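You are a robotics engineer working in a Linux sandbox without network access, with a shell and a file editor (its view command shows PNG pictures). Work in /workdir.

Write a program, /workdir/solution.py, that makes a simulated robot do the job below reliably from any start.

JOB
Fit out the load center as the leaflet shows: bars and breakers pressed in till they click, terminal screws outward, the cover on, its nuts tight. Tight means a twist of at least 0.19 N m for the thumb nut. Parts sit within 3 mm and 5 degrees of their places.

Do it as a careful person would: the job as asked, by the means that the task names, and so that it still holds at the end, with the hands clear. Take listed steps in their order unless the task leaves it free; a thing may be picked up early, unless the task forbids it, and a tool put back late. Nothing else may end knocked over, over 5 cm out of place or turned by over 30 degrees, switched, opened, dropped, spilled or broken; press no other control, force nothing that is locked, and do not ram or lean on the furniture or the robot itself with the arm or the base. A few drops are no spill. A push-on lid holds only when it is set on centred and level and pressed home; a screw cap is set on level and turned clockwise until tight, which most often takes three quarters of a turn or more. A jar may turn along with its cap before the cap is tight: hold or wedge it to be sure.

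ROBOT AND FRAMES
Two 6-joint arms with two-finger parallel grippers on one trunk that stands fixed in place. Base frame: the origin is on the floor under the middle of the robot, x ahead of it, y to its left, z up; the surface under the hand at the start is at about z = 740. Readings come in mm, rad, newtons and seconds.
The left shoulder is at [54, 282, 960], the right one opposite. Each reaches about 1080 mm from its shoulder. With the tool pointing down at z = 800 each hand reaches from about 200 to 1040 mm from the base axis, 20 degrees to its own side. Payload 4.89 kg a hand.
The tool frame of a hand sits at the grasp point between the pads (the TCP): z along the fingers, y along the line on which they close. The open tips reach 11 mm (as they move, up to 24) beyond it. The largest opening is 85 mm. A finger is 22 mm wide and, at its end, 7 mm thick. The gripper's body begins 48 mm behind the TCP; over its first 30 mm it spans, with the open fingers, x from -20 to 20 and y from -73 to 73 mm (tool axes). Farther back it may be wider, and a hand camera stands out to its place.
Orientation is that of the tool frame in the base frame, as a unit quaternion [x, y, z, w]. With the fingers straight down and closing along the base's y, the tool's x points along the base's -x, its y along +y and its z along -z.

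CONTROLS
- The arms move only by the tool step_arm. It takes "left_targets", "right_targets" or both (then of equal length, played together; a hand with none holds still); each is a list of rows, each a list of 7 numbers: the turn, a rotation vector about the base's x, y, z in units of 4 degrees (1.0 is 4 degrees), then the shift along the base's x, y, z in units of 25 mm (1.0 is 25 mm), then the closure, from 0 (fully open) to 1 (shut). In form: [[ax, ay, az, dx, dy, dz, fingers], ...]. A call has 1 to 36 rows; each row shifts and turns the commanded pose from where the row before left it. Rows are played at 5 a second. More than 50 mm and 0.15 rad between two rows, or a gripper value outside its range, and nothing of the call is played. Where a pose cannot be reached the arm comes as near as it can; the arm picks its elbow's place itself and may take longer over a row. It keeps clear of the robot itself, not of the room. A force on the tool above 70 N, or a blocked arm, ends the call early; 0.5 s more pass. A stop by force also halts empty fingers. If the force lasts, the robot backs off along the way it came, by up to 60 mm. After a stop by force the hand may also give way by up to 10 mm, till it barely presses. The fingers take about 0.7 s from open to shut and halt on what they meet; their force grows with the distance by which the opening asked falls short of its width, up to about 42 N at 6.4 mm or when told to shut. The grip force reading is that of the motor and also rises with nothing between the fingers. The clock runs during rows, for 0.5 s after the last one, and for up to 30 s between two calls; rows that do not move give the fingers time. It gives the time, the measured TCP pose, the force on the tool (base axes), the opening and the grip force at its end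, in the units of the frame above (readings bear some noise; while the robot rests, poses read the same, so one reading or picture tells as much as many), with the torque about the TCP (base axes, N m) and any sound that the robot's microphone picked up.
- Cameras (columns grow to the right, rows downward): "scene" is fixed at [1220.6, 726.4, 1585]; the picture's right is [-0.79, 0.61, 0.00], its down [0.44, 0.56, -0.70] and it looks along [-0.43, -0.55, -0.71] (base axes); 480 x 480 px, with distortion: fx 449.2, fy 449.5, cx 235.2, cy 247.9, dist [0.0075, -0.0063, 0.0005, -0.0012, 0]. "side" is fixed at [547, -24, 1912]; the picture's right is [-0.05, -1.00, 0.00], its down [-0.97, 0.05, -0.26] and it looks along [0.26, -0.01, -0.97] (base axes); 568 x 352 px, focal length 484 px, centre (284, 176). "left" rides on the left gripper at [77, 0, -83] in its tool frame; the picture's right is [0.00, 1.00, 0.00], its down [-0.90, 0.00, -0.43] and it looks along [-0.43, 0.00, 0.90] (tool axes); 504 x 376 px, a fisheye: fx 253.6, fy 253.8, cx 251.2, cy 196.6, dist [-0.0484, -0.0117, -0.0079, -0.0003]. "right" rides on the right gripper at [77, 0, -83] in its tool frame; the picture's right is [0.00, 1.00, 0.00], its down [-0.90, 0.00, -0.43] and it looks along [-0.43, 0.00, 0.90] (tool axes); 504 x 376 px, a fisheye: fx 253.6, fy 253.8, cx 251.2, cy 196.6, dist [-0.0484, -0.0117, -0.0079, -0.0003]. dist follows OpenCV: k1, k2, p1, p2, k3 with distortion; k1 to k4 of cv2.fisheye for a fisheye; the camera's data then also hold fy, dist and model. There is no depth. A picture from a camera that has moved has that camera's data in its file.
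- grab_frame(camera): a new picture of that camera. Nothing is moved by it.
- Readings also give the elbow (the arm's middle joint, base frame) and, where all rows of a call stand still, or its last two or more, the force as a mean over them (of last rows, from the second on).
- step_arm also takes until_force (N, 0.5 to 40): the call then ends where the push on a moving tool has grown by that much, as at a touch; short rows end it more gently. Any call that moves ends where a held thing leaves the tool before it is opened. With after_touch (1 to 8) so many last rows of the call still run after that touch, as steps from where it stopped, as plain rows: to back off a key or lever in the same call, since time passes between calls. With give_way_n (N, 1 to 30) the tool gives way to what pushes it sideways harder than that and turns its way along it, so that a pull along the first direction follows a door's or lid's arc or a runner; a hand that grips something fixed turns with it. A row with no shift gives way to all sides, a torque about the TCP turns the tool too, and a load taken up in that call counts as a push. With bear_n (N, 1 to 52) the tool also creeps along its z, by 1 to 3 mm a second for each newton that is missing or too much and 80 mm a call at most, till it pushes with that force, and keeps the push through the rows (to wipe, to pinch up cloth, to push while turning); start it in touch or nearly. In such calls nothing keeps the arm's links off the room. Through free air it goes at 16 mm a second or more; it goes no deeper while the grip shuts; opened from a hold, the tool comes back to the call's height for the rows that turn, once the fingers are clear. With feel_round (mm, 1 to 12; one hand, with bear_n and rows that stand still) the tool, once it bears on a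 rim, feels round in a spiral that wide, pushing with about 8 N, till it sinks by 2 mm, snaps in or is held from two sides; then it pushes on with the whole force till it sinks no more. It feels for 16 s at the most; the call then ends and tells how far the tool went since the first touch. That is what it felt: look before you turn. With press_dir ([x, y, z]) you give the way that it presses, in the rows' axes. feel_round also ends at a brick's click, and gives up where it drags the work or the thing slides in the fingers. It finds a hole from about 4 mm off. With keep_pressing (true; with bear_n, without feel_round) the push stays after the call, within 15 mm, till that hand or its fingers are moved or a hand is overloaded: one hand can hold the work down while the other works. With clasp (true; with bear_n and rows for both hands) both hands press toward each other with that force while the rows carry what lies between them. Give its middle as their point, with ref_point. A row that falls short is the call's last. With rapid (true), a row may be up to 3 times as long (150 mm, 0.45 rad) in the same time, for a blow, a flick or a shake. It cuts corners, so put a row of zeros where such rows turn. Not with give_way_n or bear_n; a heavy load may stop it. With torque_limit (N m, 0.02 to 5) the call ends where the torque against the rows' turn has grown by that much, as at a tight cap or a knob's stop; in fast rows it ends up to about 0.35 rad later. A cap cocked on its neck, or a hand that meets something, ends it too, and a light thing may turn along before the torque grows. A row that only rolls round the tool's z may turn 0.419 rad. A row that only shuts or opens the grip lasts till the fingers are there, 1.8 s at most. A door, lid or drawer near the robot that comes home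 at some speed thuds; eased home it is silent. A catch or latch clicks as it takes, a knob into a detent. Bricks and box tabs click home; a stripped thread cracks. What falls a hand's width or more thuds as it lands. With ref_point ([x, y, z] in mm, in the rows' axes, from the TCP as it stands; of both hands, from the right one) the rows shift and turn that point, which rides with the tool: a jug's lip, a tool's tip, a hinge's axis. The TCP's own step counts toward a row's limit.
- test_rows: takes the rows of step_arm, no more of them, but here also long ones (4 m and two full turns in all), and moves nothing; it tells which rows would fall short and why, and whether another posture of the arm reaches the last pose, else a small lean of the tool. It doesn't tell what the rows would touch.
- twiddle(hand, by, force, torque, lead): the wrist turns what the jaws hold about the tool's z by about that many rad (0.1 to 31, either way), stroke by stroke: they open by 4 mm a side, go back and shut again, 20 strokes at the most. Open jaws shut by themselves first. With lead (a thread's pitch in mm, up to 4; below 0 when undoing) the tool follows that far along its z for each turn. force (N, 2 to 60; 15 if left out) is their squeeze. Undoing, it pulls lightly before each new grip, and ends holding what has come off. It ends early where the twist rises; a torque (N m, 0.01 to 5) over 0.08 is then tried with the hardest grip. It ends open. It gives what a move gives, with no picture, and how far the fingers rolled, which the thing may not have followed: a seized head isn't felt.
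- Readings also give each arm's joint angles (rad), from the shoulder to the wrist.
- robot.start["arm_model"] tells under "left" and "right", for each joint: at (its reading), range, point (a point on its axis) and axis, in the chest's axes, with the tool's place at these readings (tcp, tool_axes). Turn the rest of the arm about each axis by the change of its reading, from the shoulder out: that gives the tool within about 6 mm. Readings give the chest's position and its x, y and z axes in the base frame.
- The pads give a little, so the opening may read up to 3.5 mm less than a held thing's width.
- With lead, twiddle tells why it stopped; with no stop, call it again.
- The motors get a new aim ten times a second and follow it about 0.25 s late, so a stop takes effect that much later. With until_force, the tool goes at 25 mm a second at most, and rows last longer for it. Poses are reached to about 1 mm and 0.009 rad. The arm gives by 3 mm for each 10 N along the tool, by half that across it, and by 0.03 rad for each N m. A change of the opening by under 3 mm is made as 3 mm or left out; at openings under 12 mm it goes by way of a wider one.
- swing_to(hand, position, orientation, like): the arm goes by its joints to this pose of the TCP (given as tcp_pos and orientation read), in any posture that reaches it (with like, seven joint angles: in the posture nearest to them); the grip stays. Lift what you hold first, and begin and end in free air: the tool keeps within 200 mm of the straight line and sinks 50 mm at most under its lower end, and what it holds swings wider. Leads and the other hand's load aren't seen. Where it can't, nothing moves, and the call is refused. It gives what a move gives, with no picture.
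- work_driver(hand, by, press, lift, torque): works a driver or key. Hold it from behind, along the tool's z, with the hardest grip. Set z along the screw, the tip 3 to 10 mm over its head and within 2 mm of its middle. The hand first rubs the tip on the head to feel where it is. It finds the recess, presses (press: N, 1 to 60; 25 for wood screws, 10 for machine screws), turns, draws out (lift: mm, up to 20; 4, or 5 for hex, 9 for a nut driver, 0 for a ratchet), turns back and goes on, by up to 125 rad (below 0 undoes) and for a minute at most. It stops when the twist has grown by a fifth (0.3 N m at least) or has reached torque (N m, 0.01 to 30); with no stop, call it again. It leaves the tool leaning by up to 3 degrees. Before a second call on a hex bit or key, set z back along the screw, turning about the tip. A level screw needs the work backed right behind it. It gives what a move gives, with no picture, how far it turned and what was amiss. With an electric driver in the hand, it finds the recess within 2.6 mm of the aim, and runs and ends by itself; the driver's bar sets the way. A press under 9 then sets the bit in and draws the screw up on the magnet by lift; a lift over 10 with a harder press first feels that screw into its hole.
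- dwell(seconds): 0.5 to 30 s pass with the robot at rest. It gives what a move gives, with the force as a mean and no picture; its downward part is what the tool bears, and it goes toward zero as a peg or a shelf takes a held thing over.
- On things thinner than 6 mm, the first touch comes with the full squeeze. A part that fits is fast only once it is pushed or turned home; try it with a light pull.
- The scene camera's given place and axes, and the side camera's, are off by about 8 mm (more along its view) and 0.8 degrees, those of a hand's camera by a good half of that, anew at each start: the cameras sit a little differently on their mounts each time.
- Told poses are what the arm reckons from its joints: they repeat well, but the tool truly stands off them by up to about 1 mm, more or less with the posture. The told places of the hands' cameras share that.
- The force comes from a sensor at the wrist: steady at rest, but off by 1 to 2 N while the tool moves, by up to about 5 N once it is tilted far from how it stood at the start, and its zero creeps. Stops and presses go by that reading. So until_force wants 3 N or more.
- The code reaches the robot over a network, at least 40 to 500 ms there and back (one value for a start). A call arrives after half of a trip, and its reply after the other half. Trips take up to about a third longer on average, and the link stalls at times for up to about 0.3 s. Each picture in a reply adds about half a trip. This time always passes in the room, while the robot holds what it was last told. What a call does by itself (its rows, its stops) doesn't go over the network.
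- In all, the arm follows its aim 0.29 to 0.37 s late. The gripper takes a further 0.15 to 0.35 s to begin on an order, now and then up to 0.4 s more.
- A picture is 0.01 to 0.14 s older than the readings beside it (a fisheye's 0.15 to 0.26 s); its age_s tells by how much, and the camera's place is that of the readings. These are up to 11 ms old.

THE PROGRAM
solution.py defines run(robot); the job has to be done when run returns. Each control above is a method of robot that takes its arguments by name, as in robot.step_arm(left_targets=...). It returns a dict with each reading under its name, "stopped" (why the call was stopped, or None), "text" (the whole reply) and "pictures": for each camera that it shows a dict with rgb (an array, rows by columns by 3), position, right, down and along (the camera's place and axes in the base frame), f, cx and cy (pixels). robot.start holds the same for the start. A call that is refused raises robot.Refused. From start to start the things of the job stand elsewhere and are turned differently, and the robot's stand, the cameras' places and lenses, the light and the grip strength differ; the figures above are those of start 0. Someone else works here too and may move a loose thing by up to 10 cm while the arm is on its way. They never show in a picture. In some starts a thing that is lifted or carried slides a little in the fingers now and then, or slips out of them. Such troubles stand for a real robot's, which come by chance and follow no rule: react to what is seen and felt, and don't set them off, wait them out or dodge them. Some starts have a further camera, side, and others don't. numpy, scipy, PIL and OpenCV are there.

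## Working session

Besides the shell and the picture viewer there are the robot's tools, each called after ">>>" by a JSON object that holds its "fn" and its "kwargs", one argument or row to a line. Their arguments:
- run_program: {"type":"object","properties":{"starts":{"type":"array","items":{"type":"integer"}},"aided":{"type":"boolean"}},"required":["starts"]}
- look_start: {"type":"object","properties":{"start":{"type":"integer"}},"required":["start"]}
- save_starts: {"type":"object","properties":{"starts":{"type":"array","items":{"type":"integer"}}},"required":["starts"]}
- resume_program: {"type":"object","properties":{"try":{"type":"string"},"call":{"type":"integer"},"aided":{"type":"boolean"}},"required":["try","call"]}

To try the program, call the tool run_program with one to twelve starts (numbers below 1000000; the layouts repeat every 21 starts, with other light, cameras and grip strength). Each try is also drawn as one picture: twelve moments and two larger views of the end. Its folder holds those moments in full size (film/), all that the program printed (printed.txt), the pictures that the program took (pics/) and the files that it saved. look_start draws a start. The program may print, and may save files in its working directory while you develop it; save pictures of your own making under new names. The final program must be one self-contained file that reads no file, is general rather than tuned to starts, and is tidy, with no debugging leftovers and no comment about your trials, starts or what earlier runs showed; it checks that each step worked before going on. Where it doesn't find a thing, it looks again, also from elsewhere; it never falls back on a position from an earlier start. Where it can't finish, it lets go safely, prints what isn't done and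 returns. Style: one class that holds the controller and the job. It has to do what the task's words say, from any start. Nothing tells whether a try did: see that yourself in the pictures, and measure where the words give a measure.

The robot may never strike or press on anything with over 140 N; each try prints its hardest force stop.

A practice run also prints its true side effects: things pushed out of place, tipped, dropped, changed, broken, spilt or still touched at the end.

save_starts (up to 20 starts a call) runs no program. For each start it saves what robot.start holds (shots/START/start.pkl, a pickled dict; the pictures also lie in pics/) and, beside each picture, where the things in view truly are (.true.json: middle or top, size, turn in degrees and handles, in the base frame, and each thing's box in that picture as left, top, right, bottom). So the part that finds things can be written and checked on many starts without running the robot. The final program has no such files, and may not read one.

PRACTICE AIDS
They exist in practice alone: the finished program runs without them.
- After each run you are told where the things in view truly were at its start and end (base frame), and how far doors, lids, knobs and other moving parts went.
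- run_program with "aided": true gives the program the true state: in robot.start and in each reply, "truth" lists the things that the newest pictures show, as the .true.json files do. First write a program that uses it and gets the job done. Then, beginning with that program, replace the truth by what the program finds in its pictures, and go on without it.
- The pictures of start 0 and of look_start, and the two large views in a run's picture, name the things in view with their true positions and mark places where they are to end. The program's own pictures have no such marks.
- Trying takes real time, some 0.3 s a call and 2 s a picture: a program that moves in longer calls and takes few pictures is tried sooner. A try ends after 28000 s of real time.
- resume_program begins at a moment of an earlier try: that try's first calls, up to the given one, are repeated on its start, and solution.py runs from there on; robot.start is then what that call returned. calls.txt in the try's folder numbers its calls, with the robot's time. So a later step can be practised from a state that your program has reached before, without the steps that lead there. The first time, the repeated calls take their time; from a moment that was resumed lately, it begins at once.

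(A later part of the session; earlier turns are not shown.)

```bash
cd /workdir; sed -n 1,380p src/b_job.py
```

```text
# ------------------------------------------------------------------------------- parts and grips

STANCES = [nudge(), nudge(rx=90), nudge(rx=-90), nudge(ry=90), nudge(ry=-90), nudge(rx=180)]
TURNS_TO_UPRIGHT = {'breaker': (0, 1, 1, 1, 1, 2), 'bar': (0, 2, 2, 1, 1, 2), 'nut': (0, 1, 1, 1, 1, 2), 'cover': (0,)}


def thing(shape, pose, quality=1., alike=1.):
    return SimpleNamespace(shape=shape, pose=pose, quality=quality, alike=alike)


def apart(part, point):
    return np.linalg.norm((centre(part) - point)[:2])


def within(part, point, margin=4.):
    return (np.abs(move(inv(part.pose), point) - part.shape.middle) < part.shape.half + margin).all()


def clash(one, other):
    """Whether two things would fill the same space; the cover leaves room for things on top of it."""
    return (one.shape is COVER) == (other.shape is COVER) and (within(one, centre(other)) or within(other, centre(one)))


def resting(shape, turn, spot):
    """The pose of a thing that rests, turned so, with its middle over a spot on the table."""
    offset = np.r_[turn[:2, :3] @ shape.middle, (shape.corners @ turn[2, :3]).min()]
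    return frame(spot - offset, turn[:3, :3])


def assess(views, shape, guess, leeway=6., free=(0, 1, 5)):
    """The thing near a guessed pose, with the quality of the match."""
    pose, matched = refine(views, shape, guess, leeway, free)
    alike, in_sight = np.mean([resemblance(view, shape, pose) for view in views], 0)
    return thing(shape, pose, matched * min(1, alike / .5) * min(1, in_sight / .7), alike)


def merit(part):
    return part.quality + part.alike / 2


def worth(part):
    return merit(part) + part.explains


def identify(view, shape, guess):
    """The upright thing near a guessed pose, whichever way round it stands."""
    starts = {'breaker': [nudge(rz=turn) for turn in (0, 90, 180, 270)], 'bar': [nudge(x) for x in (0, 6, -6, 12, -12)]}
    return max((assess([view], shape, guess @ start) for start in starts.get(shape.family, [nudge()])), key=merit)


def laid_flat(shape, pose, ground):
    """The pose in which a thing lies once it has settled on the side that is nearest to the table."""
    up = pose[2, :3]
    axis = np.sign(up) * (np.arange(3) == np.abs(up).argmax())
    turn = Rotation.align_vectors([up], [axis])[0].as_matrix()
    return resting(shape, pose[:3, :3] @ turn, np.r_[move(pose, shape.middle)[:2], ground])


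def identify_fallen(sights, shape, guesses, ground, floor):
    """The thing near the guessed poses, whichever way it lies: flat on the table, or on what the floor map holds."""
    views, props, middle = [view for view, _ in sights], widened(floor, 4), frame(shape.middle)

    def judged(pose, free=(0, 1, 5)):
        part = assess(views, shape, pose, 5, free)
        part.explains = agreement(sights, shape, part.pose[None, :3, :3], part.pose[None, :3, 3], 400, floor)[0]
        return part
    starts = {'breaker': [nudge(rz=180)], 'bar': [nudge(rx=roll) for roll in (45, 90, 135, 180, 225, 270, 315)]}
    tipped = max((judged(pose, range(6)) for pose in guesses), key=worth)
    variants = [tipped.pose @ middle @ start @ inv(middle) for start in [nudge(), *starts.get(shape.family, [])]]
    tipped = max([tipped] + [judged(pose, range(6)) for pose in variants], key=worth)
    flat = max((judged(laid_flat(shape, pose, ground)) for pose in variants + guesses[:1]), key=worth)
    skin = move(tipped.pose, shape.skin.points)
    return tipped if (under(props, skin) > skin[:, 2] - 6).any() and worth(tipped) > worth(flat) + .08 else flat


@cache
def hull(opening):
    """Points on the outside of the hand and its camera."""
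    blocks = np.vstack([gripper(opening), block((64, 102), 15, (-112, -72), BLACK),
                        block((37, 64), 6, (-130, -100), BLACK), block((-56, -37), 18, (-122, -76), BLACK)])
    return np.vstack([surface(blocks, 5.).points, *map(corners, blocks)])


def relief(parts):
    """A map of how high the parts reach, with a cell for each mm; MAP_CORNER is where it begins."""
    heights = np.zeros(MAP_SIZE, np.float32)
    blocks = [move(part.pose, corners(row)) for part in parts for row in part.shape.blocks]
    for points in sorted(blocks, key=lambda points: points[:, 2].max()):
        cv2.fillConvexPoly(heights, cv2.convexHull(np.int32(np.round(points[:, :2] - MAP_CORNER))[:, ::-1].copy()), points[:, 2].max())
    return heights


def widened(heights, by):
    return cv2.dilate(heights, cv2.getStructuringElement(cv2.MORPH_ELLIPSE, (2 * by + 1, 2 * by + 1)))


def under(heights, points):
    cells = np.clip(np.round(points[..., :2] - MAP_CORNER).astype(int), 0, np.array(MAP_SIZE) - 1)
    return heights[cells[..., 0], cells[..., 1]]


def lean_of(tool):
    return np.degrees(np.arccos(np.clip(-tool[2, 2], -1, 1)))


def grip(point, turn, width, gap, reach, pitch=0, ahead=0, spare=2.5, final=False, roll=0, foot=0):
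    """A way to take a thing: the pads close along its y, turned by turn, with their tips reach beyond a point.

    The hand leans by pitch about the closing line and may stay higher by spare. With roll, the pads tip
    the upright thing by that much as they close, over an edge that lies foot from its middle.
    A final grip is one with which the thing may be fitted.
    """
    tool = frame(point) @ turn @ nudge(ry=180 - pitch) @ frame((ahead, 0, reach - tip(width)))
    rolled = np.eye(4)
    if roll:
        rise = point[2] * np.cos(np.radians(roll)) + foot * abs(np.sin(np.radians(roll)))
        rolled = turn @ nudge(z=rise, rx=roll) @ frame((0, 0, -point[2])) @ inv(turn)
    return SimpleNamespace(tool=tool, rolled=rolled, roll=roll, width=width, opening=min(width + 2 * gap, OPEN), spare=spare,
                           final=final, cost=abs(roll) * foot / 8 + abs(ahead) / 2 - gap)


def grips(shape):
    sides, ends, faces = ([nudge(rx=rx, rz=rz) for rx, rz in turns] for turns in
                          (((0, 0), (0, 180)), ((0, 90), (0, -90)), ((90, 0), (-90, 0))))
    around = range(-180, 180, 5)
    if shape.family == 'breaker':
        return ([grip((0, 0, 49), turn, 44, 6, 3.2 - abs(pitch) / 5, pitch, final=True, roll=roll, foot=38)
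                 for turn in ends for roll in (0, 6, -6) for pitch in range(-15, 16, 5)] +
                [grip((0, 0, 30), turn, 2 * shape.half[1], gap, -4, pitch, ahead, 5, abs(pitch) < 26 and not ahead)
                 for turn in sides for pitch in around for gap in (3.5, 5.5) for ahead in (0, 8, -8, 16, -16, 26, -26)] +
                [grip((0, 0, 26), turn, 76, 4.5, 4, pitch, ahead, 6) for turn in ends for pitch in around for ahead in (0, 8, -8)] +
                [grip((-12, 0, 28.5), turn, 57, 5, 4, pitch, 0, 6) for turn in faces for pitch in range(0, 181, 10)] +
                [grip((-30, 0, 22.5), turn, 45, 5, 4, pitch, 0, 4) for turn in faces for pitch in range(60, 121, 10)])
    if shape.family == 'bar':
        return ([grip((0, 0, 12), turn, 12, 8, 3.4, pitch, final=True, roll=roll, foot=6)
                 for turn in sides for pitch in range(-30, 31, 5) for roll in range(-35, 36, 5)] +
                [grip((x, 0, 10.5), turn, width, gap, 3.4, pitch, 0, spare)
                 for turns, width, spare in ((sides, 12, 4), (faces, 20.5, 7)) for turn in turns
                 for pitch in around for gap in (3.5, 6.5) for x in (0, 24.6, -24.6, 40, -40)])
    if shape.family == 'nut':
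        return [grip((0, 0, 7), nudge(rz=turn), 26, gap, 3.5, pitch, 0, 5, not pitch)
                for turn in range(0, 360, 10) for pitch in around[::2] for gap in (4, 8)]
    return [grip((0, 0, 31), turn, 11.5, 10, 17.5, spare=5, final=True) for turn in ends]


def stances(shape, hold):
    """The ways in which a hand can put down a thing that it holds at a pose, each with its cost, best first."""
    ways = []
    for stance, turns in zip(STANCES, TURNS_TO_UPRIGHT[shape.family]):
        tool = resting(shape, stance, 0) @ inv(hold)
        if lean_of(tool) < MOST_LEAN and abs(tool[2, 1]) < .3 and move(tool, (102, 0, -72))[2] > 2:
            ways.append((100 * turns + lean_of(tool) ** 2 / 80, stance))
    return sorted(ways, key=lambda way: way[0])


# -------------------------------------------------------------------------------------- the job

def seat(shape, x, y, z, yaw=0, bias=(0, 0)):
    """A place in the box; bias is the side on which there is more room for the thing going in."""
    return SimpleNamespace(shape=shape, pose=nudge(x, y, z, rz=yaw), bias=np.array(bias, float))


def breaker_row(side, shapes):
    seats, edge = [], 3 * PITCH
    for shape in shapes:
        width = 2 * shape.half[1] + 1.2
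        seats.append(seat(shape, side * 41, edge - width / 2, 14, 90 - side * 90, (side * .6, -.3 if seats else 0)))
        edge -= width
    return seats


LEAFLET = [seat(NEUTRAL, 0, -106, 31), seat(GROUND, 0, -142.3, 31), seat(MAIN, 0, 122.1, 14),
           *breaker_row(1, [DOUBLE, B20, B15, TANDEM, B20]), *breaker_row(-1, [B20, B15, DOUBLE, TANDEM, B15]),
           seat(COVER, 0, 0, RIM),
           *[seat(NUT, x, y, RIM + 2.6) for x, y in STUDS]]
SIDES = {'left': 1, 'right': -1}
OPEN = 85.
PLATE = 13.4
TABLE = 740.
MAP_CORNER, MAP_SIZE = (300, -750), (1000, 1500)
BALL = surface(np.array([block(1, 1, 1, GREY)], float), .4).points
BALL = BALL / np.linalg.norm(BALL, axis=1, keepdims=True)
MOST_LEAN = 62
GOOD = .72           # the quality from which a match in a picture is believed
NUT_TORQUE = .28


class Fitter:
    """Moves the arms, keeps track of the loose parts, and fits them in the order of the leaflet."""

    def __init__(self, robot):
        self.robot = robot
        self.reading = robot.start
        self.offset = dict.fromkeys(SIDES, 0.)      # makes both arms agree on where the box is
        self.aim = {hand: self.tool(hand) for hand in SIDES}
        self.jaws = dict.fromkeys(SIDES, OPEN)
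        self.camera, self.grips = {}, {}
        self.box, self.box_views, self.ground = None, [], TABLE
        self.loose, self.phantoms, self.memories = [], [], []
        self.held, self.inside = None, None
        self.todo = list(LEAFLET)

    # ------------------------------------------------------------------------------------ arms

    def tool(self, hand):
        return frame(np.add(self.reading[hand + '_tcp_pos'], self.offset[hand]),
                     Rotation.from_quat(self.reading[hand + '_orientation']).as_matrix())

    def force(self, hand):
        return np.array(self.reading[hand + '_contact_force'], float)

    def take_reading(self, reply):
        self.reading = reply
        if self.held:
            heard = ' '.join(line for line in reply['text'].splitlines() if line.startswith('heard'))
            self.held.clicked |= 'snap' in heard or 'click' in heard
            self.held.lost |= 'left the tool' in (reply['stopped'] or '')

    def posture(self, hand, pose):
        """How the arm stands for a pose of the tool: its stretch, its bearing, the last joint and the wrist's housings."""
        side, fingers = SIDES[hand], pose[:3, 2]
        shoulder = np.add(self.robot.start['chest position'], [60, 420 * side, 0])
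        wrist = pose[:3, 3] - 242 * fingers
        heading = bearing(wrist - shoulder) + side * np.degrees(np.arcsin(134 / max(np.hypot(*(wrist - shoulder)[:2]), 134)))
        across = np.r_[along(heading + 90), 0]
        ahead = np.cross(fingers, across) / np.linalg.norm(np.cross(fingers, across))
        housings = np.array([wrist, wrist - 100 * ahead, wrist - 100 * ahead + side * 134 * across])
        return SimpleNamespace(stretch=np.linalg.norm(housings[2] - shoulder), heading=heading, housings=housings,
                               roll=bearing(pose[:3, 0] @ np.c_[-ahead, np.cross(fingers, ahead)]))

    def reaches(self, hand, *poses):
        postures = [self.posture(hand, pose) for pose in poses]
        return all(250 < posture.stretch < 814 and abs(posture.roll) < 166 for posture in postures)

    def outside(self, hand, pose, opening):
        """Points on the outside of the hand and the wrist at a pose of the tool."""
        return np.vstack([move(pose, hull(round(opening))), *[middle + 60 * BALL for middle in self.posture(hand, pose).housings]])

    def way(self, hand, start, goal, pace):
        """The poses of the rows that lead from start to goal without winding up the wrist."""
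        ends = []
        for pose in (start, goal):
            (yaw, lean), posture = tool_angles(pose), self.posture(hand, pose)
            unwound = posture.heading + posture.roll
            ends.append(np.r_[pose[:3, 3], unwound + wrap(yaw - unwound), lean])
        count = int(max(np.linalg.norm((ends[1] - ends[0])[:3]) / pace, np.linalg.norm((ends[1] - ends[0])[3:]) / 6.5)) + 1
        return [tool_pose(point[:3], point[3], point[4:]) for point in np.linspace(*ends, count + 1)[1:]]

    def go(self, hand, *goals, pace=45., touch=None):
        """Move through the goals at pace mm a row, or till a touch of that force. True if it got there."""
        poses = [self.aim[hand]]
        for goal in goals:
            poses += self.way(hand, poses[-1], goal, pace)
        rows = [[*unnudge(pose @ inv(last))[3:] / 4, *(pose - last)[:3, 3] / 25, 1 - self.jaws[hand] / OPEN]
                for last, pose in zip(poses, poses[1:])]
        guard = {'until_force': touch} if touch else {}
        for first in range(0, len(rows), 36):
            self.take_reading(self.robot.step_arm(**{hand + '_targets': np.array(rows[first:first + 36]).tolist()}, **guard))
            if self.reading['stopped'] or 'out of reach' in self.reading['text']:
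                self.aim[hand] = self.tool(hand)
                if "on the row's line" in (self.reading['stopped'] or ''):
                    line, rest = (poses[-1] - poses[-2])[:3, 3], (poses[-1] - self.aim[hand])[:3, 3]
                    self.aim[hand] = frame(-line * (line @ rest) / (line @ line + 1e-9)) @ poses[-1]
                return False
        self.aim[hand] = poses[-1]
        return True

    def settle(self, hand, goal):
        """In free air, come to rest at the goal, making up for any drift of the commanded pose."""
        for _ in range(4):
            self.go(hand, goal)
            miss = unnudge(inv(goal) @ self.tool(hand))
            if np.linalg.norm(miss[:3]) < 1.2 and np.abs(miss[3:]).max() < .7:
                break
            self.go(hand, goal)
            if np.linalg.norm((goal - self.tool(hand))[:3, 3]) > 1.2 or np.abs(miss[3:]).max() > .7:
                self.aim[hand] = self.tool(hand)

    def set_jaws(self, hand, opening):
        self.jaws[hand] = opening
        self.go(hand, self.aim[hand])

    def skyline(self):
        """The height at which things pass over all that stands on the table."""
        return 14 + max([TABLE + 79] + [move(part.pose, part.shape.corners)[:, 2].max() for part in self.loose + self.fitted()])

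    def over(self, hand, *poses):
        """The least height of the tool at which the hand and what it holds clear the skyline in all these poses."""
        lowest = [self.outside(hand, at_height(pose, 0), min(self.jaws[hand], 44))[:, 2].min() for pose in poses]
        if self.held and self.held.hand == hand:
            lowest += [move(at_height(pose, 0) @ self.held.pose, self.held.shape.corners)[:, 2].min() for pose in poses]
        return self.skyline() - min(lowest)

    def above(self, hand, pose):
        """The pose from which to come down to this one, the way the pads run."""
        up = np.eye(3)[2] - pose[2, 1] * pose[:3, 1]
        return frame(up / up[2] * max(0, self.over(hand, pose) - pose[2, 3])) @ pose

    def travel(self, hand, goal):
        """Up, across over everything on the table, and to the goal; the other hand makes room first."""
        for other in SIDES:
            if other != hand and np.linalg.norm((self.aim[other] - self.rest(other))[:3, 3]) > 30:
                self.cross(other, self.rest(other))
        return self.cross(hand, goal)

    def cross(self, hand, goal):
        height = self.over(hand, self.aim[hand], *self.way(hand, self.aim[hand], goal, 200)[::-2])
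        way = [at_height(pose, max(pose[2, 3], height)) for pose in (self.aim[hand], goal)]
        return self.go(hand, *way, goal, pace=30 if self.held else 45)

    @staticmethod
    def rest(hand):
        return tool_pose((500, 520 * SIDES[hand], TABLE + 230))

    # ---------------------------------------------------------------------------------- seeing

    def look(self, hand):
        picture = self.robot.grab_frame(camera=hand)['pictures'][hand]
        u, _, vt = np.linalg.svd(np.array([picture['right'], picture['down'], picture['along']], float).T)
        view = SimpleNamespace(raw=picture['rgb'], rgb=balance(picture['rgb']), f=np.array([picture['f'], picture['fy']]),
                               c=np.array([picture['cx'], picture['cy']]), k=np.array(picture['dist']), hand=hand,
                               tool=frame(self.tool(hand)[:3, 3], u @ vt @ MOUNT[:3, :3].T))
        view.pose = view.tool @ self.camera.get(hand, MOUNT)
        view.free = free_pixels(view, self.camera.get(hand), self.reading[hand + '_opening'])
        view.behind = np.tile(np.float32([*TAN, 1e4]), (*view.free.shape, 1))
        return view

    def look_from(self, hand, pose):
        self.travel(hand, pose)
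        self.go(hand, pose)
        return self.look(hand)

    def vantage(self, hand, point, yaw, height):
        """The least leaning pose, at a height and within reach, in which the fingers aim at a point; or None."""
        heading = self.posture(hand, tool_pose(point)).heading
        for lean in range(0, 41, 8):
            pose = tool_pose(point, yaw, lean * along(heading))
            pose = pose @ frame((0, 0, (height - point[2]) / pose[2, 2]))
            if self.reaches(hand, pose):
                return pose
        return None

    def calibrate(self, hand):
        """Find how the camera sits on the hand, from the fingers and the box, and where the box stands."""
        for spot in ((470, 0), (400, 0), (470, 80 * SIDES[hand])):
            self.camera.pop(hand, None)
            fingers = []
            for opening in (43., OPEN):
                self.jaws[hand] = opening
                fingers.append((self.look_from(hand, tool_pose((*spot, TABLE + 140))), gripper(self.reading[hand + '_opening'])))
            offset, matched = fit_edges(fingers, lambda v: [inv(MOUNT @ nudge(*v))] * 2, np.zeros(6),
                                        (6, 6, 6, .3, .3, .3), (30, 20, 12, 6, 3, 2), 1.5)
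            self.camera[hand] = MOUNT @ nudge(*offset)
            if matched < GOOD:
                continue
            view = self.look_from(hand, tool_pose((spot[0] + 290, spot[1], TABLE + 250)))
            guesses = [refine([view], BOX, guess, 10) for _, guess in search(view, BOX, TABLE, view.tool[:3, 3], 300)[:3]]
            pose, matched = max(guesses, key=lambda guess: guess[1], default=(None, 0))
            if matched < .6:
                continue
            views = [view] + [self.look_from(hand, tool_pose(pose[:3, 3] + [-10, 0, 160], yaw)) for yaw in (120, 60, -120, -60, 0)]
            pose = at_height(pose, self.feel_height(hand, move(pose, (-52, 0, PLATE))) - PLATE)

            def poses_of(v):
                camera = MOUNT @ nudge(*v[:6])
                return [inv(camera)] * 2 + [inv(each.tool @ camera) @ pose @ nudge(*v[6:9], rz=v[9]) for each in views]
            values, matched = fit_edges(fingers + [(each, BOX.blocks) for each in views], poses_of, np.r_[offset, 0, 0, 0, 0],
                                        (6, 6, 6, .5, .5, .5, 10, 10, .02, 3), (6, 4, 3, 2, 2))
            if matched > .6:
                self.camera[hand] = MOUNT @ nudge(*values[:6])
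                pose = pose @ nudge(*values[6:9], rz=values[9])
                self.box = self.box or thing(BOX, pose)
                self.ground = self.box.pose[2, 3]
                self.offset[hand] = (self.box.pose - pose)[:3, 3]
                self.aim[hand] = frame(self.offset[hand]) @ self.aim[hand]
                self.box_views += [altered(each, pose=frame(self.offset[hand]) @ each.tool @ self.camera[hand]) for each in views]
                return True
        return False
```

```bash
cd /workdir; sed -n 381,745p src/b_job.py; cat src/c_dev.py; cat tmp/e_inj.py
```

```text
    def feel_height(self, hand, point):
        """The height of the surface near a point, by a light touch with the fingertips."""
        self.jaws[hand] = 20.
        tool = tool_pose(point + [0, 0, tip(20)])
        self.travel(hand, raised(tool, 25))
        self.go(hand, raised(tool, -20), pace=2, touch=3)
        self.go(hand, raised(self.aim[hand], -1.5))
        height = self.tool(hand)[2, 3] - tip(self.reading[hand + '_opening'])
        self.go(hand, raised(tool, 25))
        return height

    def fitted(self):
        """The box and what is in it so far."""
        done = LEAFLET[:len(LEAFLET) - len(self.todo)]
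        return [self.box] + [thing(place.shape, self.box.pose @ place.pose) for place in done] if self.box else []

    def wanted(self):
        return list({place.shape.name: place.shape for place in self.todo}.values())

    def spot(self, view, middle, radius):
        """The upright loose parts that the view shows on the table round a point."""
        found = []
        for shape in self.wanted():
            plain = without_glare(view, shape)
            guesses = [guess for _, guess in search(plain, shape, self.ground, middle, radius)
                       if not within(self.box, guess[:3, 3])][:6]
            guesses += [at_height(part.pose, self.ground) for part in self.loose
                        if part.shape is shape and part.pose[2, 2] > .999 and apart(part, middle) < 30]
            found += [identify(plain, shape, guess) for guess in guesses]
        return [part for part in found if part.quality > GOOD and not within(self.box, centre(part), 8)
                and not any(phantom.shape is part.shape and apart(phantom, centre(part)) < 8 and part.quality < phantom.quality + .08
                            for phantom in self.phantoms)]

    def note(self, found):
        """Take the best of the things found in place of what was thought to stand there."""
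        kept = []
        for part in sorted(found, key=merit, reverse=True):
            if not any(clash(other, part) for other in kept):
                kept.append(part)
        covers = [part for part in kept + self.loose if part.shape is COVER]
        kept = [part for part in kept if part.shape is COVER or not any(within(cover, centre(part), 0) for cover in covers)]
        self.loose = kept + [old for old in self.loose if not any(clash(new, old) for new in kept)]
        return kept

    def forget(self, *parts):
        self.loose = [other for other in self.loose if all(other is not part for part in parts)]

    def lacks(self, shape):
        return sum(part.shape is shape for part in self.loose) < sum(place.shape is shape for place in self.todo)

    def survey(self, shift=0):
        """Look over the whole table afresh; shift picks other places to look from."""
        views = []
        for hand, side in SIDES.items():
            self.cross(hand, self.above(hand, self.aim[hand]))
            self.jaws[hand] = OPEN
            for x, y, lean in ((610, 110, 0), (650, 400, 0), (800, 270, 0), (840, 490, 0), (1010, 400, 20), (990, 170, 25)):
                views.append(self.look_from(hand, tool_pose((x - abs(shift), side * (y + shift), TABLE + 230), 0, (lean, 0))))
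        self.loose = []
        self.note([part for view in views for part in self.spot(view, view.pose[:3, 3] + [60, 0, 0], 240)])
        for shape in self.wanted():
            for part in self.hunt(shape, views, (780, 0), 620, 8)[:3] if self.lacks(shape) else []:
                if self.lacks(shape):
                    self.examine(shape, centre(part))
        if not self.memories and not any(map(self.lacks, self.wanted())):
            self.memories = [with_backdrop(view, self.loose + self.fitted(), self.ground) for view in views + self.box_views]

    def against_known(self, view, part):
        """The view as it serves to find a part among all the others."""
        others = [other for other in self.loose if other is not part] + self.fitted()
        return without_glare(with_backdrop(view, others, self.ground, self.memories), part.shape)

    def hunt(self, shape, views, middle, radius, count):
        """Up to count things of a shape, however they lie, that would explain what the known ones don't; best first."""
        sights = [(view, evidence(view, shape)) for view in (self.against_known(view, thing(shape, None)) for view in views)]
        floor, found = cv2.erode(relief(self.loose + self.fitted()), np.ones((3, 3), np.uint8)), []
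        for clue in [clue for clue in clues(sights, shape, np.r_[middle[:2], self.ground], radius) if 420 < clue[0] < 1130][:count]:
            nearest = sorted(sights, key=lambda sight: -sight[0].pose[:3, 2] @ (clue - sight[0].pose[:3, 3])
                             / np.sum((clue - sight[0].pose[:3, 3]) ** 2))[:4]
            found.append(identify_fallen(nearest, shape, rummage(nearest, shape, clue, self.ground, floor), self.ground, floor))
        return sorted([part for part in found if part.explains > .02], key=worth, reverse=True)

    def look_round(self, point, turns):
        """Views of a point from several sides, by the hand that is nearer to it."""
        point = np.r_[point[:2], self.ground + 20]
        hand = min(SIDES, key=lambda hand: self.posture(hand, tool_pose(point)).stretch)
        heading = self.posture(hand, tool_pose(point)).heading
        poses = [self.vantage(hand, point, heading + turn, self.skyline() + 60) for turn in turns]
        self.cross(hand, self.above(hand, self.aim[hand]))
        self.jaws[hand] = OPEN
        return [self.look_from(hand, pose) for pose in poses if pose is not None]

    def examine(self, shape, point):
        """Look from all sides for a thing near a point, however it lies, and note the things round it. Returns it or None."""
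        self.loose = [part for part in self.loose if part.shape is not shape or apart(part, point) > 20]
        for turns in ((120, 0, -120), (-150, -50, 50, 150)):
            views = self.look_round(point, turns)
            if len(views) < 2:
                return None
            self.note([part for view in views for part in self.spot(view, point, 160) if part.shape is not shape])
            part = next(iter(self.hunt(shape, views, point, 170, 4)), None)
            if part and part.quality > GOOD + .08 and apart(part, point) < 80:
                break
            point = centre(part) if part else point
        if part is None or part.quality < GOOD - .15:
            return None
        self.forget(*[other for other in self.loose if clash(part, other)])
        self.loose.append(part)
        return part

    # -------------------------------------------------------------------------------- planning

    def seat_pose(self, hand, place, hold, opening):
        """The tool's pose for fitting a thing held so, with room to let go of it; or None."""
        turns = range(0, 360, 15 if place.shape is NUT else 360 // place.shape.symmetry)
        tools = [self.box.pose @ place.pose @ nudge(rz=turn) @ inv(hold) for turn in turns]
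        for tool in sorted(tools, key=lambda tool: abs(self.posture(hand, tool).roll)):
            if self.reaches(hand, tool, raised(tool, 90 - place.pose[2, 3])):
                points = self.outside(hand, tool, opening)
                if (points[:, 2] > under(self.inside, points)).all():
                    return tool
        return None

    def ways_to_take(self, shape):
        """The grips for a shape, each with the cost of putting it down from there."""
        if shape.name not in self.grips:
            ways = [(way, stances(shape, inv(way.tool))) for way in grips(shape)]
            self.grips[shape.name] = [(way, downs[0][0]) for way, downs in ways if downs]
        return self.grips[shape.name]

    def plan(self, part, place):
        """The best hand and grip for a part: one that can fit it, else one that can stand it up or bring it nearer."""
        upright, options = part.pose[2, 2] > .9986, []
        for way, onward in self.ways_to_take(part.shape):
            tool = part.pose @ way.rolled @ way.tool
            if lean_of(tool) < MOST_LEAN and abs(tool[2, 1]) < .6 and (upright or not way.roll):
                final = way.final and upright and place is not None
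                options.append((way.cost + lean_of(tool) ** 2 / 80 + onward + 100 * (not final), way, tool, final))
        heights = relief([other for other in self.loose if other is not part] + self.fitted())
        maps = {margin: widened(heights, margin) for margin in (8, 5, 3, 2)}
        rise, best = self.skyline() - TABLE, None
        for least, way, tool, final in sorted(options, key=lambda option: option[0]):
            if best and least > best.cost:
                break
            for hand in SIDES:
                if not self.reaches(hand, tool, raised(tool, rise)):
                    continue
                points, posture = self.outside(hand, tool, way.opening), self.posture(hand, tool)
                lifts = {margin: max(0, (np.maximum(under(tops, points), self.ground) + 1.5 - points[:, 2]).max())
                         for margin, tops in maps.items()}
                risk, lift = min((5 * (8 - margin) + 3 * lift + 1e3 * (lift > way.spare), lift) for margin, lift in lifts.items())
                direct = final and lift < 2.5 and self.seat_pose(hand, place, inv(tool) @ raised(part.pose @ way.rolled, -lift), way.opening) is not None
                cost = least + risk + 100 * (final and not direct) + abs(posture.roll) / 20 + posture.stretch / 100
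                if cost < (best.cost if best else 1e3):
                    best = SimpleNamespace(part=part, hand=hand, grip=way, tool=raised(tool, lift), direct=direct, cost=cost)
        return best

    def choose(self, place):
        """The best plan for one of the parts that suit a place; if all are hemmed in, one to move a neighbour."""
        parts = [part for part in self.loose if part.shape is place.shape]
        plans = [plan for plan in (self.plan(part, place) for part in parts) if plan]
        if not plans:
            near = [other for other in self.loose if any(0 < apart(other, centre(part)) < 70 + other.shape.half.max() for part in parts)]
            near.sort(key=lambda other: min(apart(other, centre(part)) for part in parts))
            plans = [plan for plan in (self.plan(other, None) for other in near[:3]) if plan][:1]
        return min(plans, key=lambda plan: plan.cost - 100 * min(plan.part.quality, .85), default=None)

    def free_spot(self):
        """The tool's pose for putting the held thing down as upright as can be, where there is room round it."""
        held, heights = self.held, relief(self.loose + self.fitted())
        tops, room = widened(heights, 8), cv2.distanceTransform(np.uint8(heights == 0), cv2.DIST_L2, 3)
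        spots = np.array([move(self.box.pose, (x, y, 0)) for x in range(-290, -60, 40) for y in range(-420, 421, 30)])
        costs = np.linalg.norm(spots - move(self.box.pose, (-250, 0, 0)), axis=1) / 8 - np.minimum(under(room, spots), 130)
        for _, stance in stances(held.shape, held.pose):
            for spot in spots[np.argsort(costs)][:120]:
                poses = [resting(held.shape, nudge(rz=turn) @ stance, spot) for turn in range(0, 360, 15)]
                for pose in sorted(poses, key=lambda pose: abs(self.posture(held.hand, pose @ inv(held.pose)).roll)):
                    tool, footprint = pose @ inv(held.pose), move(pose, held.shape.skin.points)
                    if under(tops, footprint).any() or footprint[:, 0].min() < 465 or np.abs(footprint[:, 1]).max() > 600:
                        continue
                    points = self.outside(held.hand, tool, held.grip.opening)
                    if self.reaches(held.hand, tool, self.above(held.hand, tool)) and \
                            (points[:, 2] > np.maximum(under(tops, points) + 6, spot[2] + .3)).all():
                        return tool
        return held.origin

    # -------------------------------------------------------------------------------- handling

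    def holds(self):
        """Whether the fingers still stand on something."""
        hand = self.held.hand
        return not self.held.lost and self.reading[hand + '_opening'] > self.jaws[hand] + 1.5

    def check(self, plan):
        """Look closely at the part of a plan. Returns it as it lies now, or None if it isn't there."""
        hand, part = plan.hand, plan.part
        self.jaws[hand] = plan.grip.opening
        pose = self.above(hand, plan.tool)
        if lean_of(pose) > 25:
            better = self.vantage(hand, centre(part), tool_angles(pose)[0], self.skyline() + 40)
            pose = pose if better is None else better
        view = self.look_from(hand, pose)
        if part.pose[2, 2] > .999 and part.pose[2, 3] < self.ground + 1:
            found = [new for new in self.note(self.spot(view, centre(part), 130)) if new.shape is part.shape]
        else:
            found = [new for new in [assess([self.against_known(view, part)], part.shape, part.pose)] if new.quality > GOOD - .08]
            self.loose += found
        self.forget(part)
        return next((new for new in found if apart(new, centre(part)) < 20), None)

    def pick(self, plan, place):
        """Look closely at the part, take it and lift it. True if it was in the hand."""
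        for _ in range(3):
            last = plan
            part = self.check(plan) or self.examine(plan.part.shape, centre(plan.part))
            if part is None:
                self.phantoms.append(last.part)
            plan = part and self.plan(part, place if part.shape is place.shape else None)
            if plan is None:
                return False
            if plan.hand == last.hand and apart(part, centre(last.part)) < 10:
                break
        hand, way = plan.hand, plan.grip
        self.jaws[hand] = way.opening
        start = self.above(hand, plan.tool)
        self.travel(hand, start)
        self.settle(hand, start)
        if self.go(hand, plan.tool, pace=5, touch=6) or self.tool(hand)[2, 3] < plan.tool[2, 3] + 2:
            self.set_jaws(hand, max(0, way.width - 8))
            if abs(self.reading[hand + '_opening'] - way.width) < 4:
                self.held = SimpleNamespace(hand=hand, shape=part.shape, grip=way, direct=plan.direct, origin=plan.tool,
                                            pose=inv(plan.tool) @ part.pose @ way.rolled, lost=False, clicked=False)
                self.forget(part)
                self.go(hand, at_height(self.aim[hand], self.over(hand, self.aim[hand])), pace=12)
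                return True
            self.set_jaws(hand, way.opening)
        self.go(hand, start, pace=15)
        self.phantoms.append(part)
        self.examine(part.shape, centre(part))
        return False

    def let_go(self):
        """Ease off the push, open the fingers and rise."""
        hand, opening = self.held.hand, self.held.grip.opening
        self.held = None
        self.go(hand, at_height(self.aim[hand], max(self.aim[hand][2, 3], self.tool(hand)[2, 3] - 1)))
        self.set_jaws(hand, opening)
        self.go(hand, self.above(hand, self.aim[hand]), pace=15)

    def set_down(self):
        """Put the held thing down on a free spot, as a rule in front of the box, where both hands reach it."""
        held, hand = self.held, self.held.hand
        tool = self.free_spot()
        self.travel(hand, self.above(hand, tool))
        if self.holds() and self.go(hand, raised(tool, 12), pace=5, touch=6):
            self.go(hand, raised(tool, -10), pace=1.5, touch=3)
        if not self.holds():
            return False
        self.loose.append(thing(held.shape, laid_flat(held.shape, self.tool(hand) @ held.pose, self.ground)))
        self.phantoms = [phantom for phantom in self.phantoms if apart(phantom, centre(self.loose[-1])) > 30]
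        self.let_go()
        return True

    def recover(self):
        """Look for a thing that has slipped out of the fingers, first under the hand."""
        shape, point = self.held.shape, move(self.tool(self.held.hand) @ self.held.pose, self.held.shape.middle)
        self.let_go()
        if self.examine(shape, point) is None:
            self.survey()

    def lower(self, place, slack, play, force):
        """Set the held thing on its place, each time a little shifted, by up to play; yields when it gets within slack."""
        held, hand = self.held, self.held.hand
        nominal = self.seat_pose(hand, place, held.pose, held.grip.opening)
        self.travel(hand, self.above(hand, nominal))
        shifts = [ring * play / 2 * along(angle) for ring, step in ((0, 360), (1, 60), (2, 36)) for angle in range(0, 360, step)]
        height = self.aim[hand][2, 3]
        for shift in shifts:
            tool = frame(self.box.pose[:3, :3] @ [*(place.bias + shift), 0]) @ nominal
            if self.holds():
                self.settle(hand, at_height(tool, height))
            held.weight = self.force(hand)
            if self.holds() and (height < tool[2, 3] + 24 or self.go(hand, raised(tool, 20), pace=4, touch=5)):
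                self.go(hand, raised(tool, -6), pace=2, touch=4)
            self.push(force, tool[2, 3] + slack)
            if held.clicked or self.holds() and self.tool(hand)[2, 3] < tool[2, 3] + slack:
                yield tool
            if not self.holds():
                return
            height = self.tool(hand)[2, 3] + 5
            self.go(hand, at_height(self.aim[hand], height))

    def push(self, force, floor=0.):
        """Push down step by step, giving way to the sides, till a click, that force or the floor height."""
        hand = self.held.hand
        for _ in range(16):
            felt = self.force(hand) - self.held.weight
            if self.held.clicked or felt[2] > force or self.tool(hand)[2, 3] < floor or not self.holds():
                break
            aside = np.where(np.abs(felt[:2]) > 2, np.clip(felt[:2] * .15, -1, 1), 0)
            if not self.go(hand, frame((*aside, -3)) @ self.aim[hand]):
                break

    def click_in(self, place):
        for _ in self.lower(place, 8, 2.4, 16):
            self.push(55)
            if self.held.clicked:
                return True
        return False

    def put_cover_on(self, place):
        for tool in self.lower(place, 7, 2, 8):
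            self.push(8)
            return self.holds()
        return False

    def screw_on(self, place):
        """Set the nut on its stud, run it down till it is tight, and feel that it sits on the cover."""
        hand = self.held.hand
        for tool in self.lower(place, 13, 1.8, 6):
            self.go(hand, raised(tool, -2), pace=2, touch=3)
            for _ in range(5):
                self.take_reading(self.robot.twiddle(hand=hand, by=31, force=15, torque=NUT_TORQUE, lead=1.))
                self.aim[hand], self.jaws[hand] = self.tool(hand), self.reading[hand + '_opening']
                if 'rose to the torque' in (self.reading['stopped'] or ''):
                    return True
            break
        return False

    def fit(self, place):
        """Fetch a part for the place and fit it. True once it is fast."""
        method = {'cover': self.put_cover_on, 'nut': self.screw_on}.get(place.shape.family, self.click_in)
        shifts, self.inside = [0, 50, -50], widened(relief(self.fitted()), 3)
        for _ in range(30):
            plan = self.choose(place)
            if plan is None:
                if not shifts:
                    return False
                self.survey(shifts.pop(0))
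            elif self.pick(plan, place):
                if self.holds() and self.held.direct and method(place):
                    self.let_go()
                    return True
                if not (self.holds() and self.set_down()):
                    self.recover()
        return False

    def run(self):
        try:
            if all(self.calibrate(hand) for hand in SIDES):
                while self.todo and self.fit(self.todo[0]):
                    self.todo.pop(0)
        except self.robot.Refused as refusal:
            print('A call was refused:', refusal)
        if self.held and not self.set_down():
            self.let_go()
        for hand in SIDES:
            self.cross(hand, self.rest(hand))
        if self.todo:
            print('Not fitted:', ', '.join(place.shape.name for place in self.todo))


def run(robot):
    Fitter(robot).run()


# ---- development hooks
import time as _time, traceback as _tb, pickle as _pk
np.set_printoptions(precision=1, suppress=True, linewidth=250)
_log = open('log.txt', 'w'); _depth = [0]; _views = []; _hunts = []; _calls = [0]
def log(*a): print(' ' * _depth[0] + ' '.join(str(x) for x in a), file=_log, flush=True)
def _fmt(x):
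    if isinstance(x, np.ndarray) and x.shape == (4, 4): return str(np.r_[x[:3, 3], tool_angles(x)[0], tool_angles(x)[1]]) if x[2, 2] < 0 else str(np.r_[x[:3, 3], bearing(x[:2, 0])])
    if isinstance(x, SimpleNamespace):
        if hasattr(x, 'blocks'): return x.name
        if hasattr(x, 'direct'): return '<%s %s direct=%s cost=%.0f w=%.0f roll=%d %s>' % (x.hand, _fmt(x.part), x.direct, x.cost, x.grip.width, x.grip.roll, _fmt(x.tool))
        if hasattr(x, 'shape'): return '<%s %s%s q=%.2f>' % (x.shape.name, np.r_[centre(x), bearing(x.pose[:2, 0])], '' if x.pose[2, 2] > .9999 else ' up%s' % x.pose[2, :3].round(2).tolist(), getattr(x, 'quality', 0)) + ('a%.2f e%.2f' % (x.alike, x.explains) if hasattr(x, 'explains') else '')
        return '<>'
    if isinstance(x, list): return '[' + ' '.join(_fmt(y) for y in x) + ']'
    return str(x)
def _wrap(name, args=True):
    f = getattr(Fitter, name)
    def g(self, *a, **k):
        log(name, 't%.0f' % self.reading['time_s'], 'call', _calls[0], *([_fmt(x) for x in a] if args else [])); _depth[0] += 1
        if name == 'hunt': _hunts.append(dict(shape=a[0].name, views=[v.index for v in a[1]], args=a[2:], call=_calls[0], done=len(LEAFLET) - len(self.todo), loose=[(p.shape.name, p.pose, p.quality, p.alike) for p in self.loose])); log('hunt#', len(_hunts) - 1, _hunts[-1]['views'])
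        r = f(self, *a, **k); _depth[0] -= 1
        if name == 'examine' and r: log('   truth', [(t['name'], t['centre'], t['yaw'], t['tilt']) for t in (getattr(self, '_tr', None) or []) if np.linalg.norm(t['centre'] - centre(r)) < 25])
        if r is not None: log('=>', name, _fmt(r))
        if name == 'measure_hold': log('   seen', self.held.shape.name, self.held.seen[0], '%.2f' % self.held.seen[1], self._truth(self.held))
        if name == 'calibrate' and r: log('   cam', unnudge(inv(MOUNT) @ self.camera[a[0]]).round(2).tolist(), 'box', unnudge(self.box.pose).round(2).tolist(), self.offset[a[0]])
        if name == 'survey': [log('   ', _fmt(p)) for p in self.loose]
        return r
    setattr(Fitter, name, g)
for _n in 'feel_height calibrate survey pick check examine hunt choose free_spot let_go set_down recover fit screw_on click_in put_cover_on'.split() + globals().get('DEV_MORE', []):
    if hasattr(Fitter, _n): _wrap(_n, _n not in ('hunt', 'choose', 'pick', 'check', 'click_in', 'screw_on', 'put_cover_on'))
def _truth(self, held):
    T = self.tool(held.hand); c = move(T @ held.pose, held.shape.middle)
    L = [t for t in (getattr(self, '_tr', None) or []) if np.linalg.norm(t['centre'] - c) < 25]
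    return [('true-assumed', (np.array(t['centre']) - c) @ T[:3, :3], 'yaw', float(round(wrap((t['yaw'] + 90 - bearing((T @ held.pose)[:2, 0])) * 2) / 2, 1)), 'tilt', t['tilt']) for t in L]
Fitter._truth = _truth
class _Spy:
    def __init__(s, robot): s.r = robot; s.start = robot.start; s.Refused = robot.Refused; s.f = None
    def __getattr__(s, n):
        def g(**k):
            cut = globals().get('DEV_CUT', lambda *a: False)(s.f, n, k)
            r = getattr(s.r, n)(**k); _calls[0] += 1
            if cut: r['stopped'] = 'TEST DROP: the held thing left the tool'
            tr = r.get('truth')
            if tr: s.f._tr = tr['things'] if isinstance(tr, dict) else tr
            if n == 'grab_frame': return r
            h = k.get('hand') or ('left' if 'left_targets' in k else 'right')
            T = frame(np.add(r[h + '_tcp_pos'], s.f.offset[h]), Rotation.from_quat(r[h + '_orientation']).as_matrix())
            extra = [l[:260] for l in r['text'].split('\n') if not l.startswith(('left_', 'right_', 'chest', 'time_s', 'left joints', 'right joints', 'truth', 'stopped'))]
            st = r['stopped'] or ''
            log('.', _calls[0], n[:4], h[0], 'n%d' % len(k.get(h + '_targets', [])), 'u%s' % k.get('until_force', ''), _fmt(T), 'F', np.array(r[h + '_contact_force']), 'op', r[h + '_opening'], 'TOUCH' if 'as much as was asked' in st else st[:330], *extra)
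            return r
        return g
_look = Fitter.look
def look(self, hand):
    v = _look(self, hand); _views.append(dict(call=_calls[0], hand=hand, raw=v.raw, f=v.f, c=v.c, k=v.k, tool=v.tool, pose=v.pose, w=self.reading[hand + '_opening'],
        held=None if self.held is None else (self.held.shape.name, self.held.pose, self.held.grip.width), truth=getattr(self, '_tr', None)))
    v.index = len(_views) - 1; log('. %d look %d' % (_calls[0], len(_views) - 1)); return v
Fitter.look = look
def resume(f, name, done):
    D = _pk.load(open('/workdir/runs/%s/views.pkl' % name, 'rb')); f.camera = D['camera']
    if 'offset' in D: f.box = thing(BOX, D['box']); f.offset = D['offset']
    else: f.box = thing(BOX, D['box']['left']); f.offset['right'] = (D['box']['left'] - D['box']['right'])[:3, 3]
    f.ground = f.box.pose[2, 3]; f.aim = {h: f.tool(h) for h in SIDES}; f.todo = f.todo[done:]
    f.jaws = {h: f.reading[h + '_opening'] for h in SIDES}
def run(robot):
    spy = _Spy(robot); f = spy.f = Fitter(spy); t0 = _time.time()
    try: globals().get('DEV_RUN', Fitter.run)(f)
    except Exception: print(_tb.format_exc()[-900:]); log(_tb.format_exc())
    _pk.dump(dict(views=_views, hunts=_hunts, camera=f.camera, box=f.box.pose, offset=f.offset), open('views.pkl', 'wb'))
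    print('left', len(f.todo), 'pics', len(_views), 'cpu %.0f real %.0f' % (_time.process_time(), _time.time() - t0))

_rng = np.random.default_rng(); _quota = [0]
def DEV_CUT(f, name, k):
    if name != 'step_arm' or not f.held or not _quota[0] or 'until_force' in k: return False
    rows = k.get(f.held.hand + '_targets')
    if not rows or len(rows) < 7 or np.abs(np.array(rows)[:, 3:5]).sum() < 3 or _rng.random() < .25: return False
    _quota[0] -= 1; at = int(_rng.integers(1, len(rows) - 1)); rows = rows[:at + 3]
    for row in rows[at:]: row[6] = max(0, 1 - (f.held.grip.width + 20) / OPEN)
    k[f.held.hand + '_targets'] = rows; f.jaws[f.held.hand] = min(OPEN, f.held.grip.width + 20)
    return True
def DEV_RUN(f):
    assert all(f.calibrate(hand) for hand in SIDES)
    while f.todo:
        _quota[0] = int(_rng.random() < .7)
        ok = f.fit(f.todo[0]); log('RESULT', ok, f.todo[0].shape.name)
        if not ok: print('failed', f.todo[0].shape.name, _calls[0])
        f.todo.pop(0)
    for hand in SIDES: f.cross(hand, f.rest(hand))
```

```bash
cd /workdir; ls runs | tail -8; ls -la runs/016_start7 runs/016_start1 | head -40; grep -n 'RESULT' runs/016_start7/log.txt runs/016_start1/log.txt
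```

```text
012_start3
012_start4
012_start5
013_start4
014_start1
015_start4
016_start1
016_start7
runs/016_start1:
total 1129968
drwxr-xr-x  4 agent agent       4096 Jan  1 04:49 .
drwxr-xr-x 31 agent agent       4096 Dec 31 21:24 ..
-rw-r--r--  1 agent agent     457405 Jan  1  1970 calls.txt
drwxr-xr-x  2 agent agent       4096 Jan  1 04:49 film
-rw-r--r--  1 agent agent    1337312 Jan  1  1970 film.png
-rw-r--r--  1 agent agent    1787851 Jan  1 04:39 log.txt
drwxr-xr-x  2 agent agent     143360 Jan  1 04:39 pics
-rw-r--r--  1 agent agent        299 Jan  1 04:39 printed.txt
-rw-r--r--  1 agent agent      75342 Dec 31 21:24 solution.py
-rw-r--r--  1 agent agent 1153247938 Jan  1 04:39 views.pkl

runs/016_start7:
total 274708
drwxr-xr-x  4 agent agent      4096 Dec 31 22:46 .
drwxr-xr-x 31 agent agent      4096 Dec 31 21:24 ..
-rw-r--r--  1 agent agent     69660 Jan  1  1970 calls.txt
drwxr-xr-x  2 agent agent      4096 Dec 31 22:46 film
-rw-r--r--  1 agent agent   1308127 Jan  1  1970 film.png
-rw-r--r--  1 agent agent    318510 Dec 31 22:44 log.txt
drwxr-xr-x  2 agent agent     36864 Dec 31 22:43 pics
-rw-r--r--  1 agent agent       100 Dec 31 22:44 printed.txt
-rw-r--r--  1 agent agent     75342 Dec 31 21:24 solution.py
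-rw-r--r--  1 agent agent 279452405 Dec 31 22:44 views.pkl
runs/016_start7/log.txt:164:RESULT True neutral bar
runs/016_start7/log.txt:1105:RESULT False ground bar
runs/016_start7/log.txt:1138:RESULT True main breaker
runs/016_start7/log.txt:1174:RESULT True red breaker
runs/016_start7/log.txt:1210:RESULT True yellow breaker
runs/016_start7/log.txt:1248:RESULT True blue breaker
runs/016_start7/log.txt:1279:RESULT True white breaker
runs/016_start7/log.txt:1369:RESULT True yellow breaker
runs/016_start7/log.txt:1455:RESULT True yellow breaker
runs/016_start7/log.txt:1488:RESULT True blue breaker
runs/016_start7/log.txt:1549:RESULT True red breaker
runs/016_start7/log.txt:1647:RESULT True white breaker
runs/016_start7/log.txt:1678:RESULT True blue breaker
runs/016_start7/log.txt:1807:RESULT True cover
runs/016_start7/log.txt:1947:RESULT True thumb nut
runs/016_start7/log.txt:2006:RESULT True thumb nut
runs/016_start7/log.txt:3492:RESULT False thumb nut
runs/016_start7/log.txt:4853:RESULT False thumb nut
runs/016_start1/log.txt:165:RESULT True neutral bar
runs/016_start1/log.txt:442:RESULT False ground bar
runs/016_start1/log.txt:739:RESULT False main breaker
runs/016_start1/log.txt:1454:RESULT False red breaker
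runs/016_start1/log.txt:1487:RESULT True yellow breaker
runs/016_start1/log.txt:1519:RESULT True blue breaker
runs/016_start1/log.txt:1554:RESULT True white breaker
runs/016_start1/log.txt:1773:RESULT True yellow breaker
runs/016_start1/log.txt:2738:RESULT False yellow breaker
runs/016_start1/log.txt:4361:RESULT True blue breaker
runs/016_start1/log.txt:8578:RESULT False red breaker
runs/016_start1/log.txt:12472:RESULT False white breaker
runs/016_start1/log.txt:12857:RESULT False blue breaker
runs/016_start1/log.txt:16266:RESULT False cover
runs/016_start1/log.txt:16298:RESULT True thumb nut
runs/016_start1/log.txt:18501:RESULT False thumb nut
runs/016_start1/log.txt:20864:RESULT False thumb nut
runs/016_start1/log.txt:23370:RESULT False thumb nut
```

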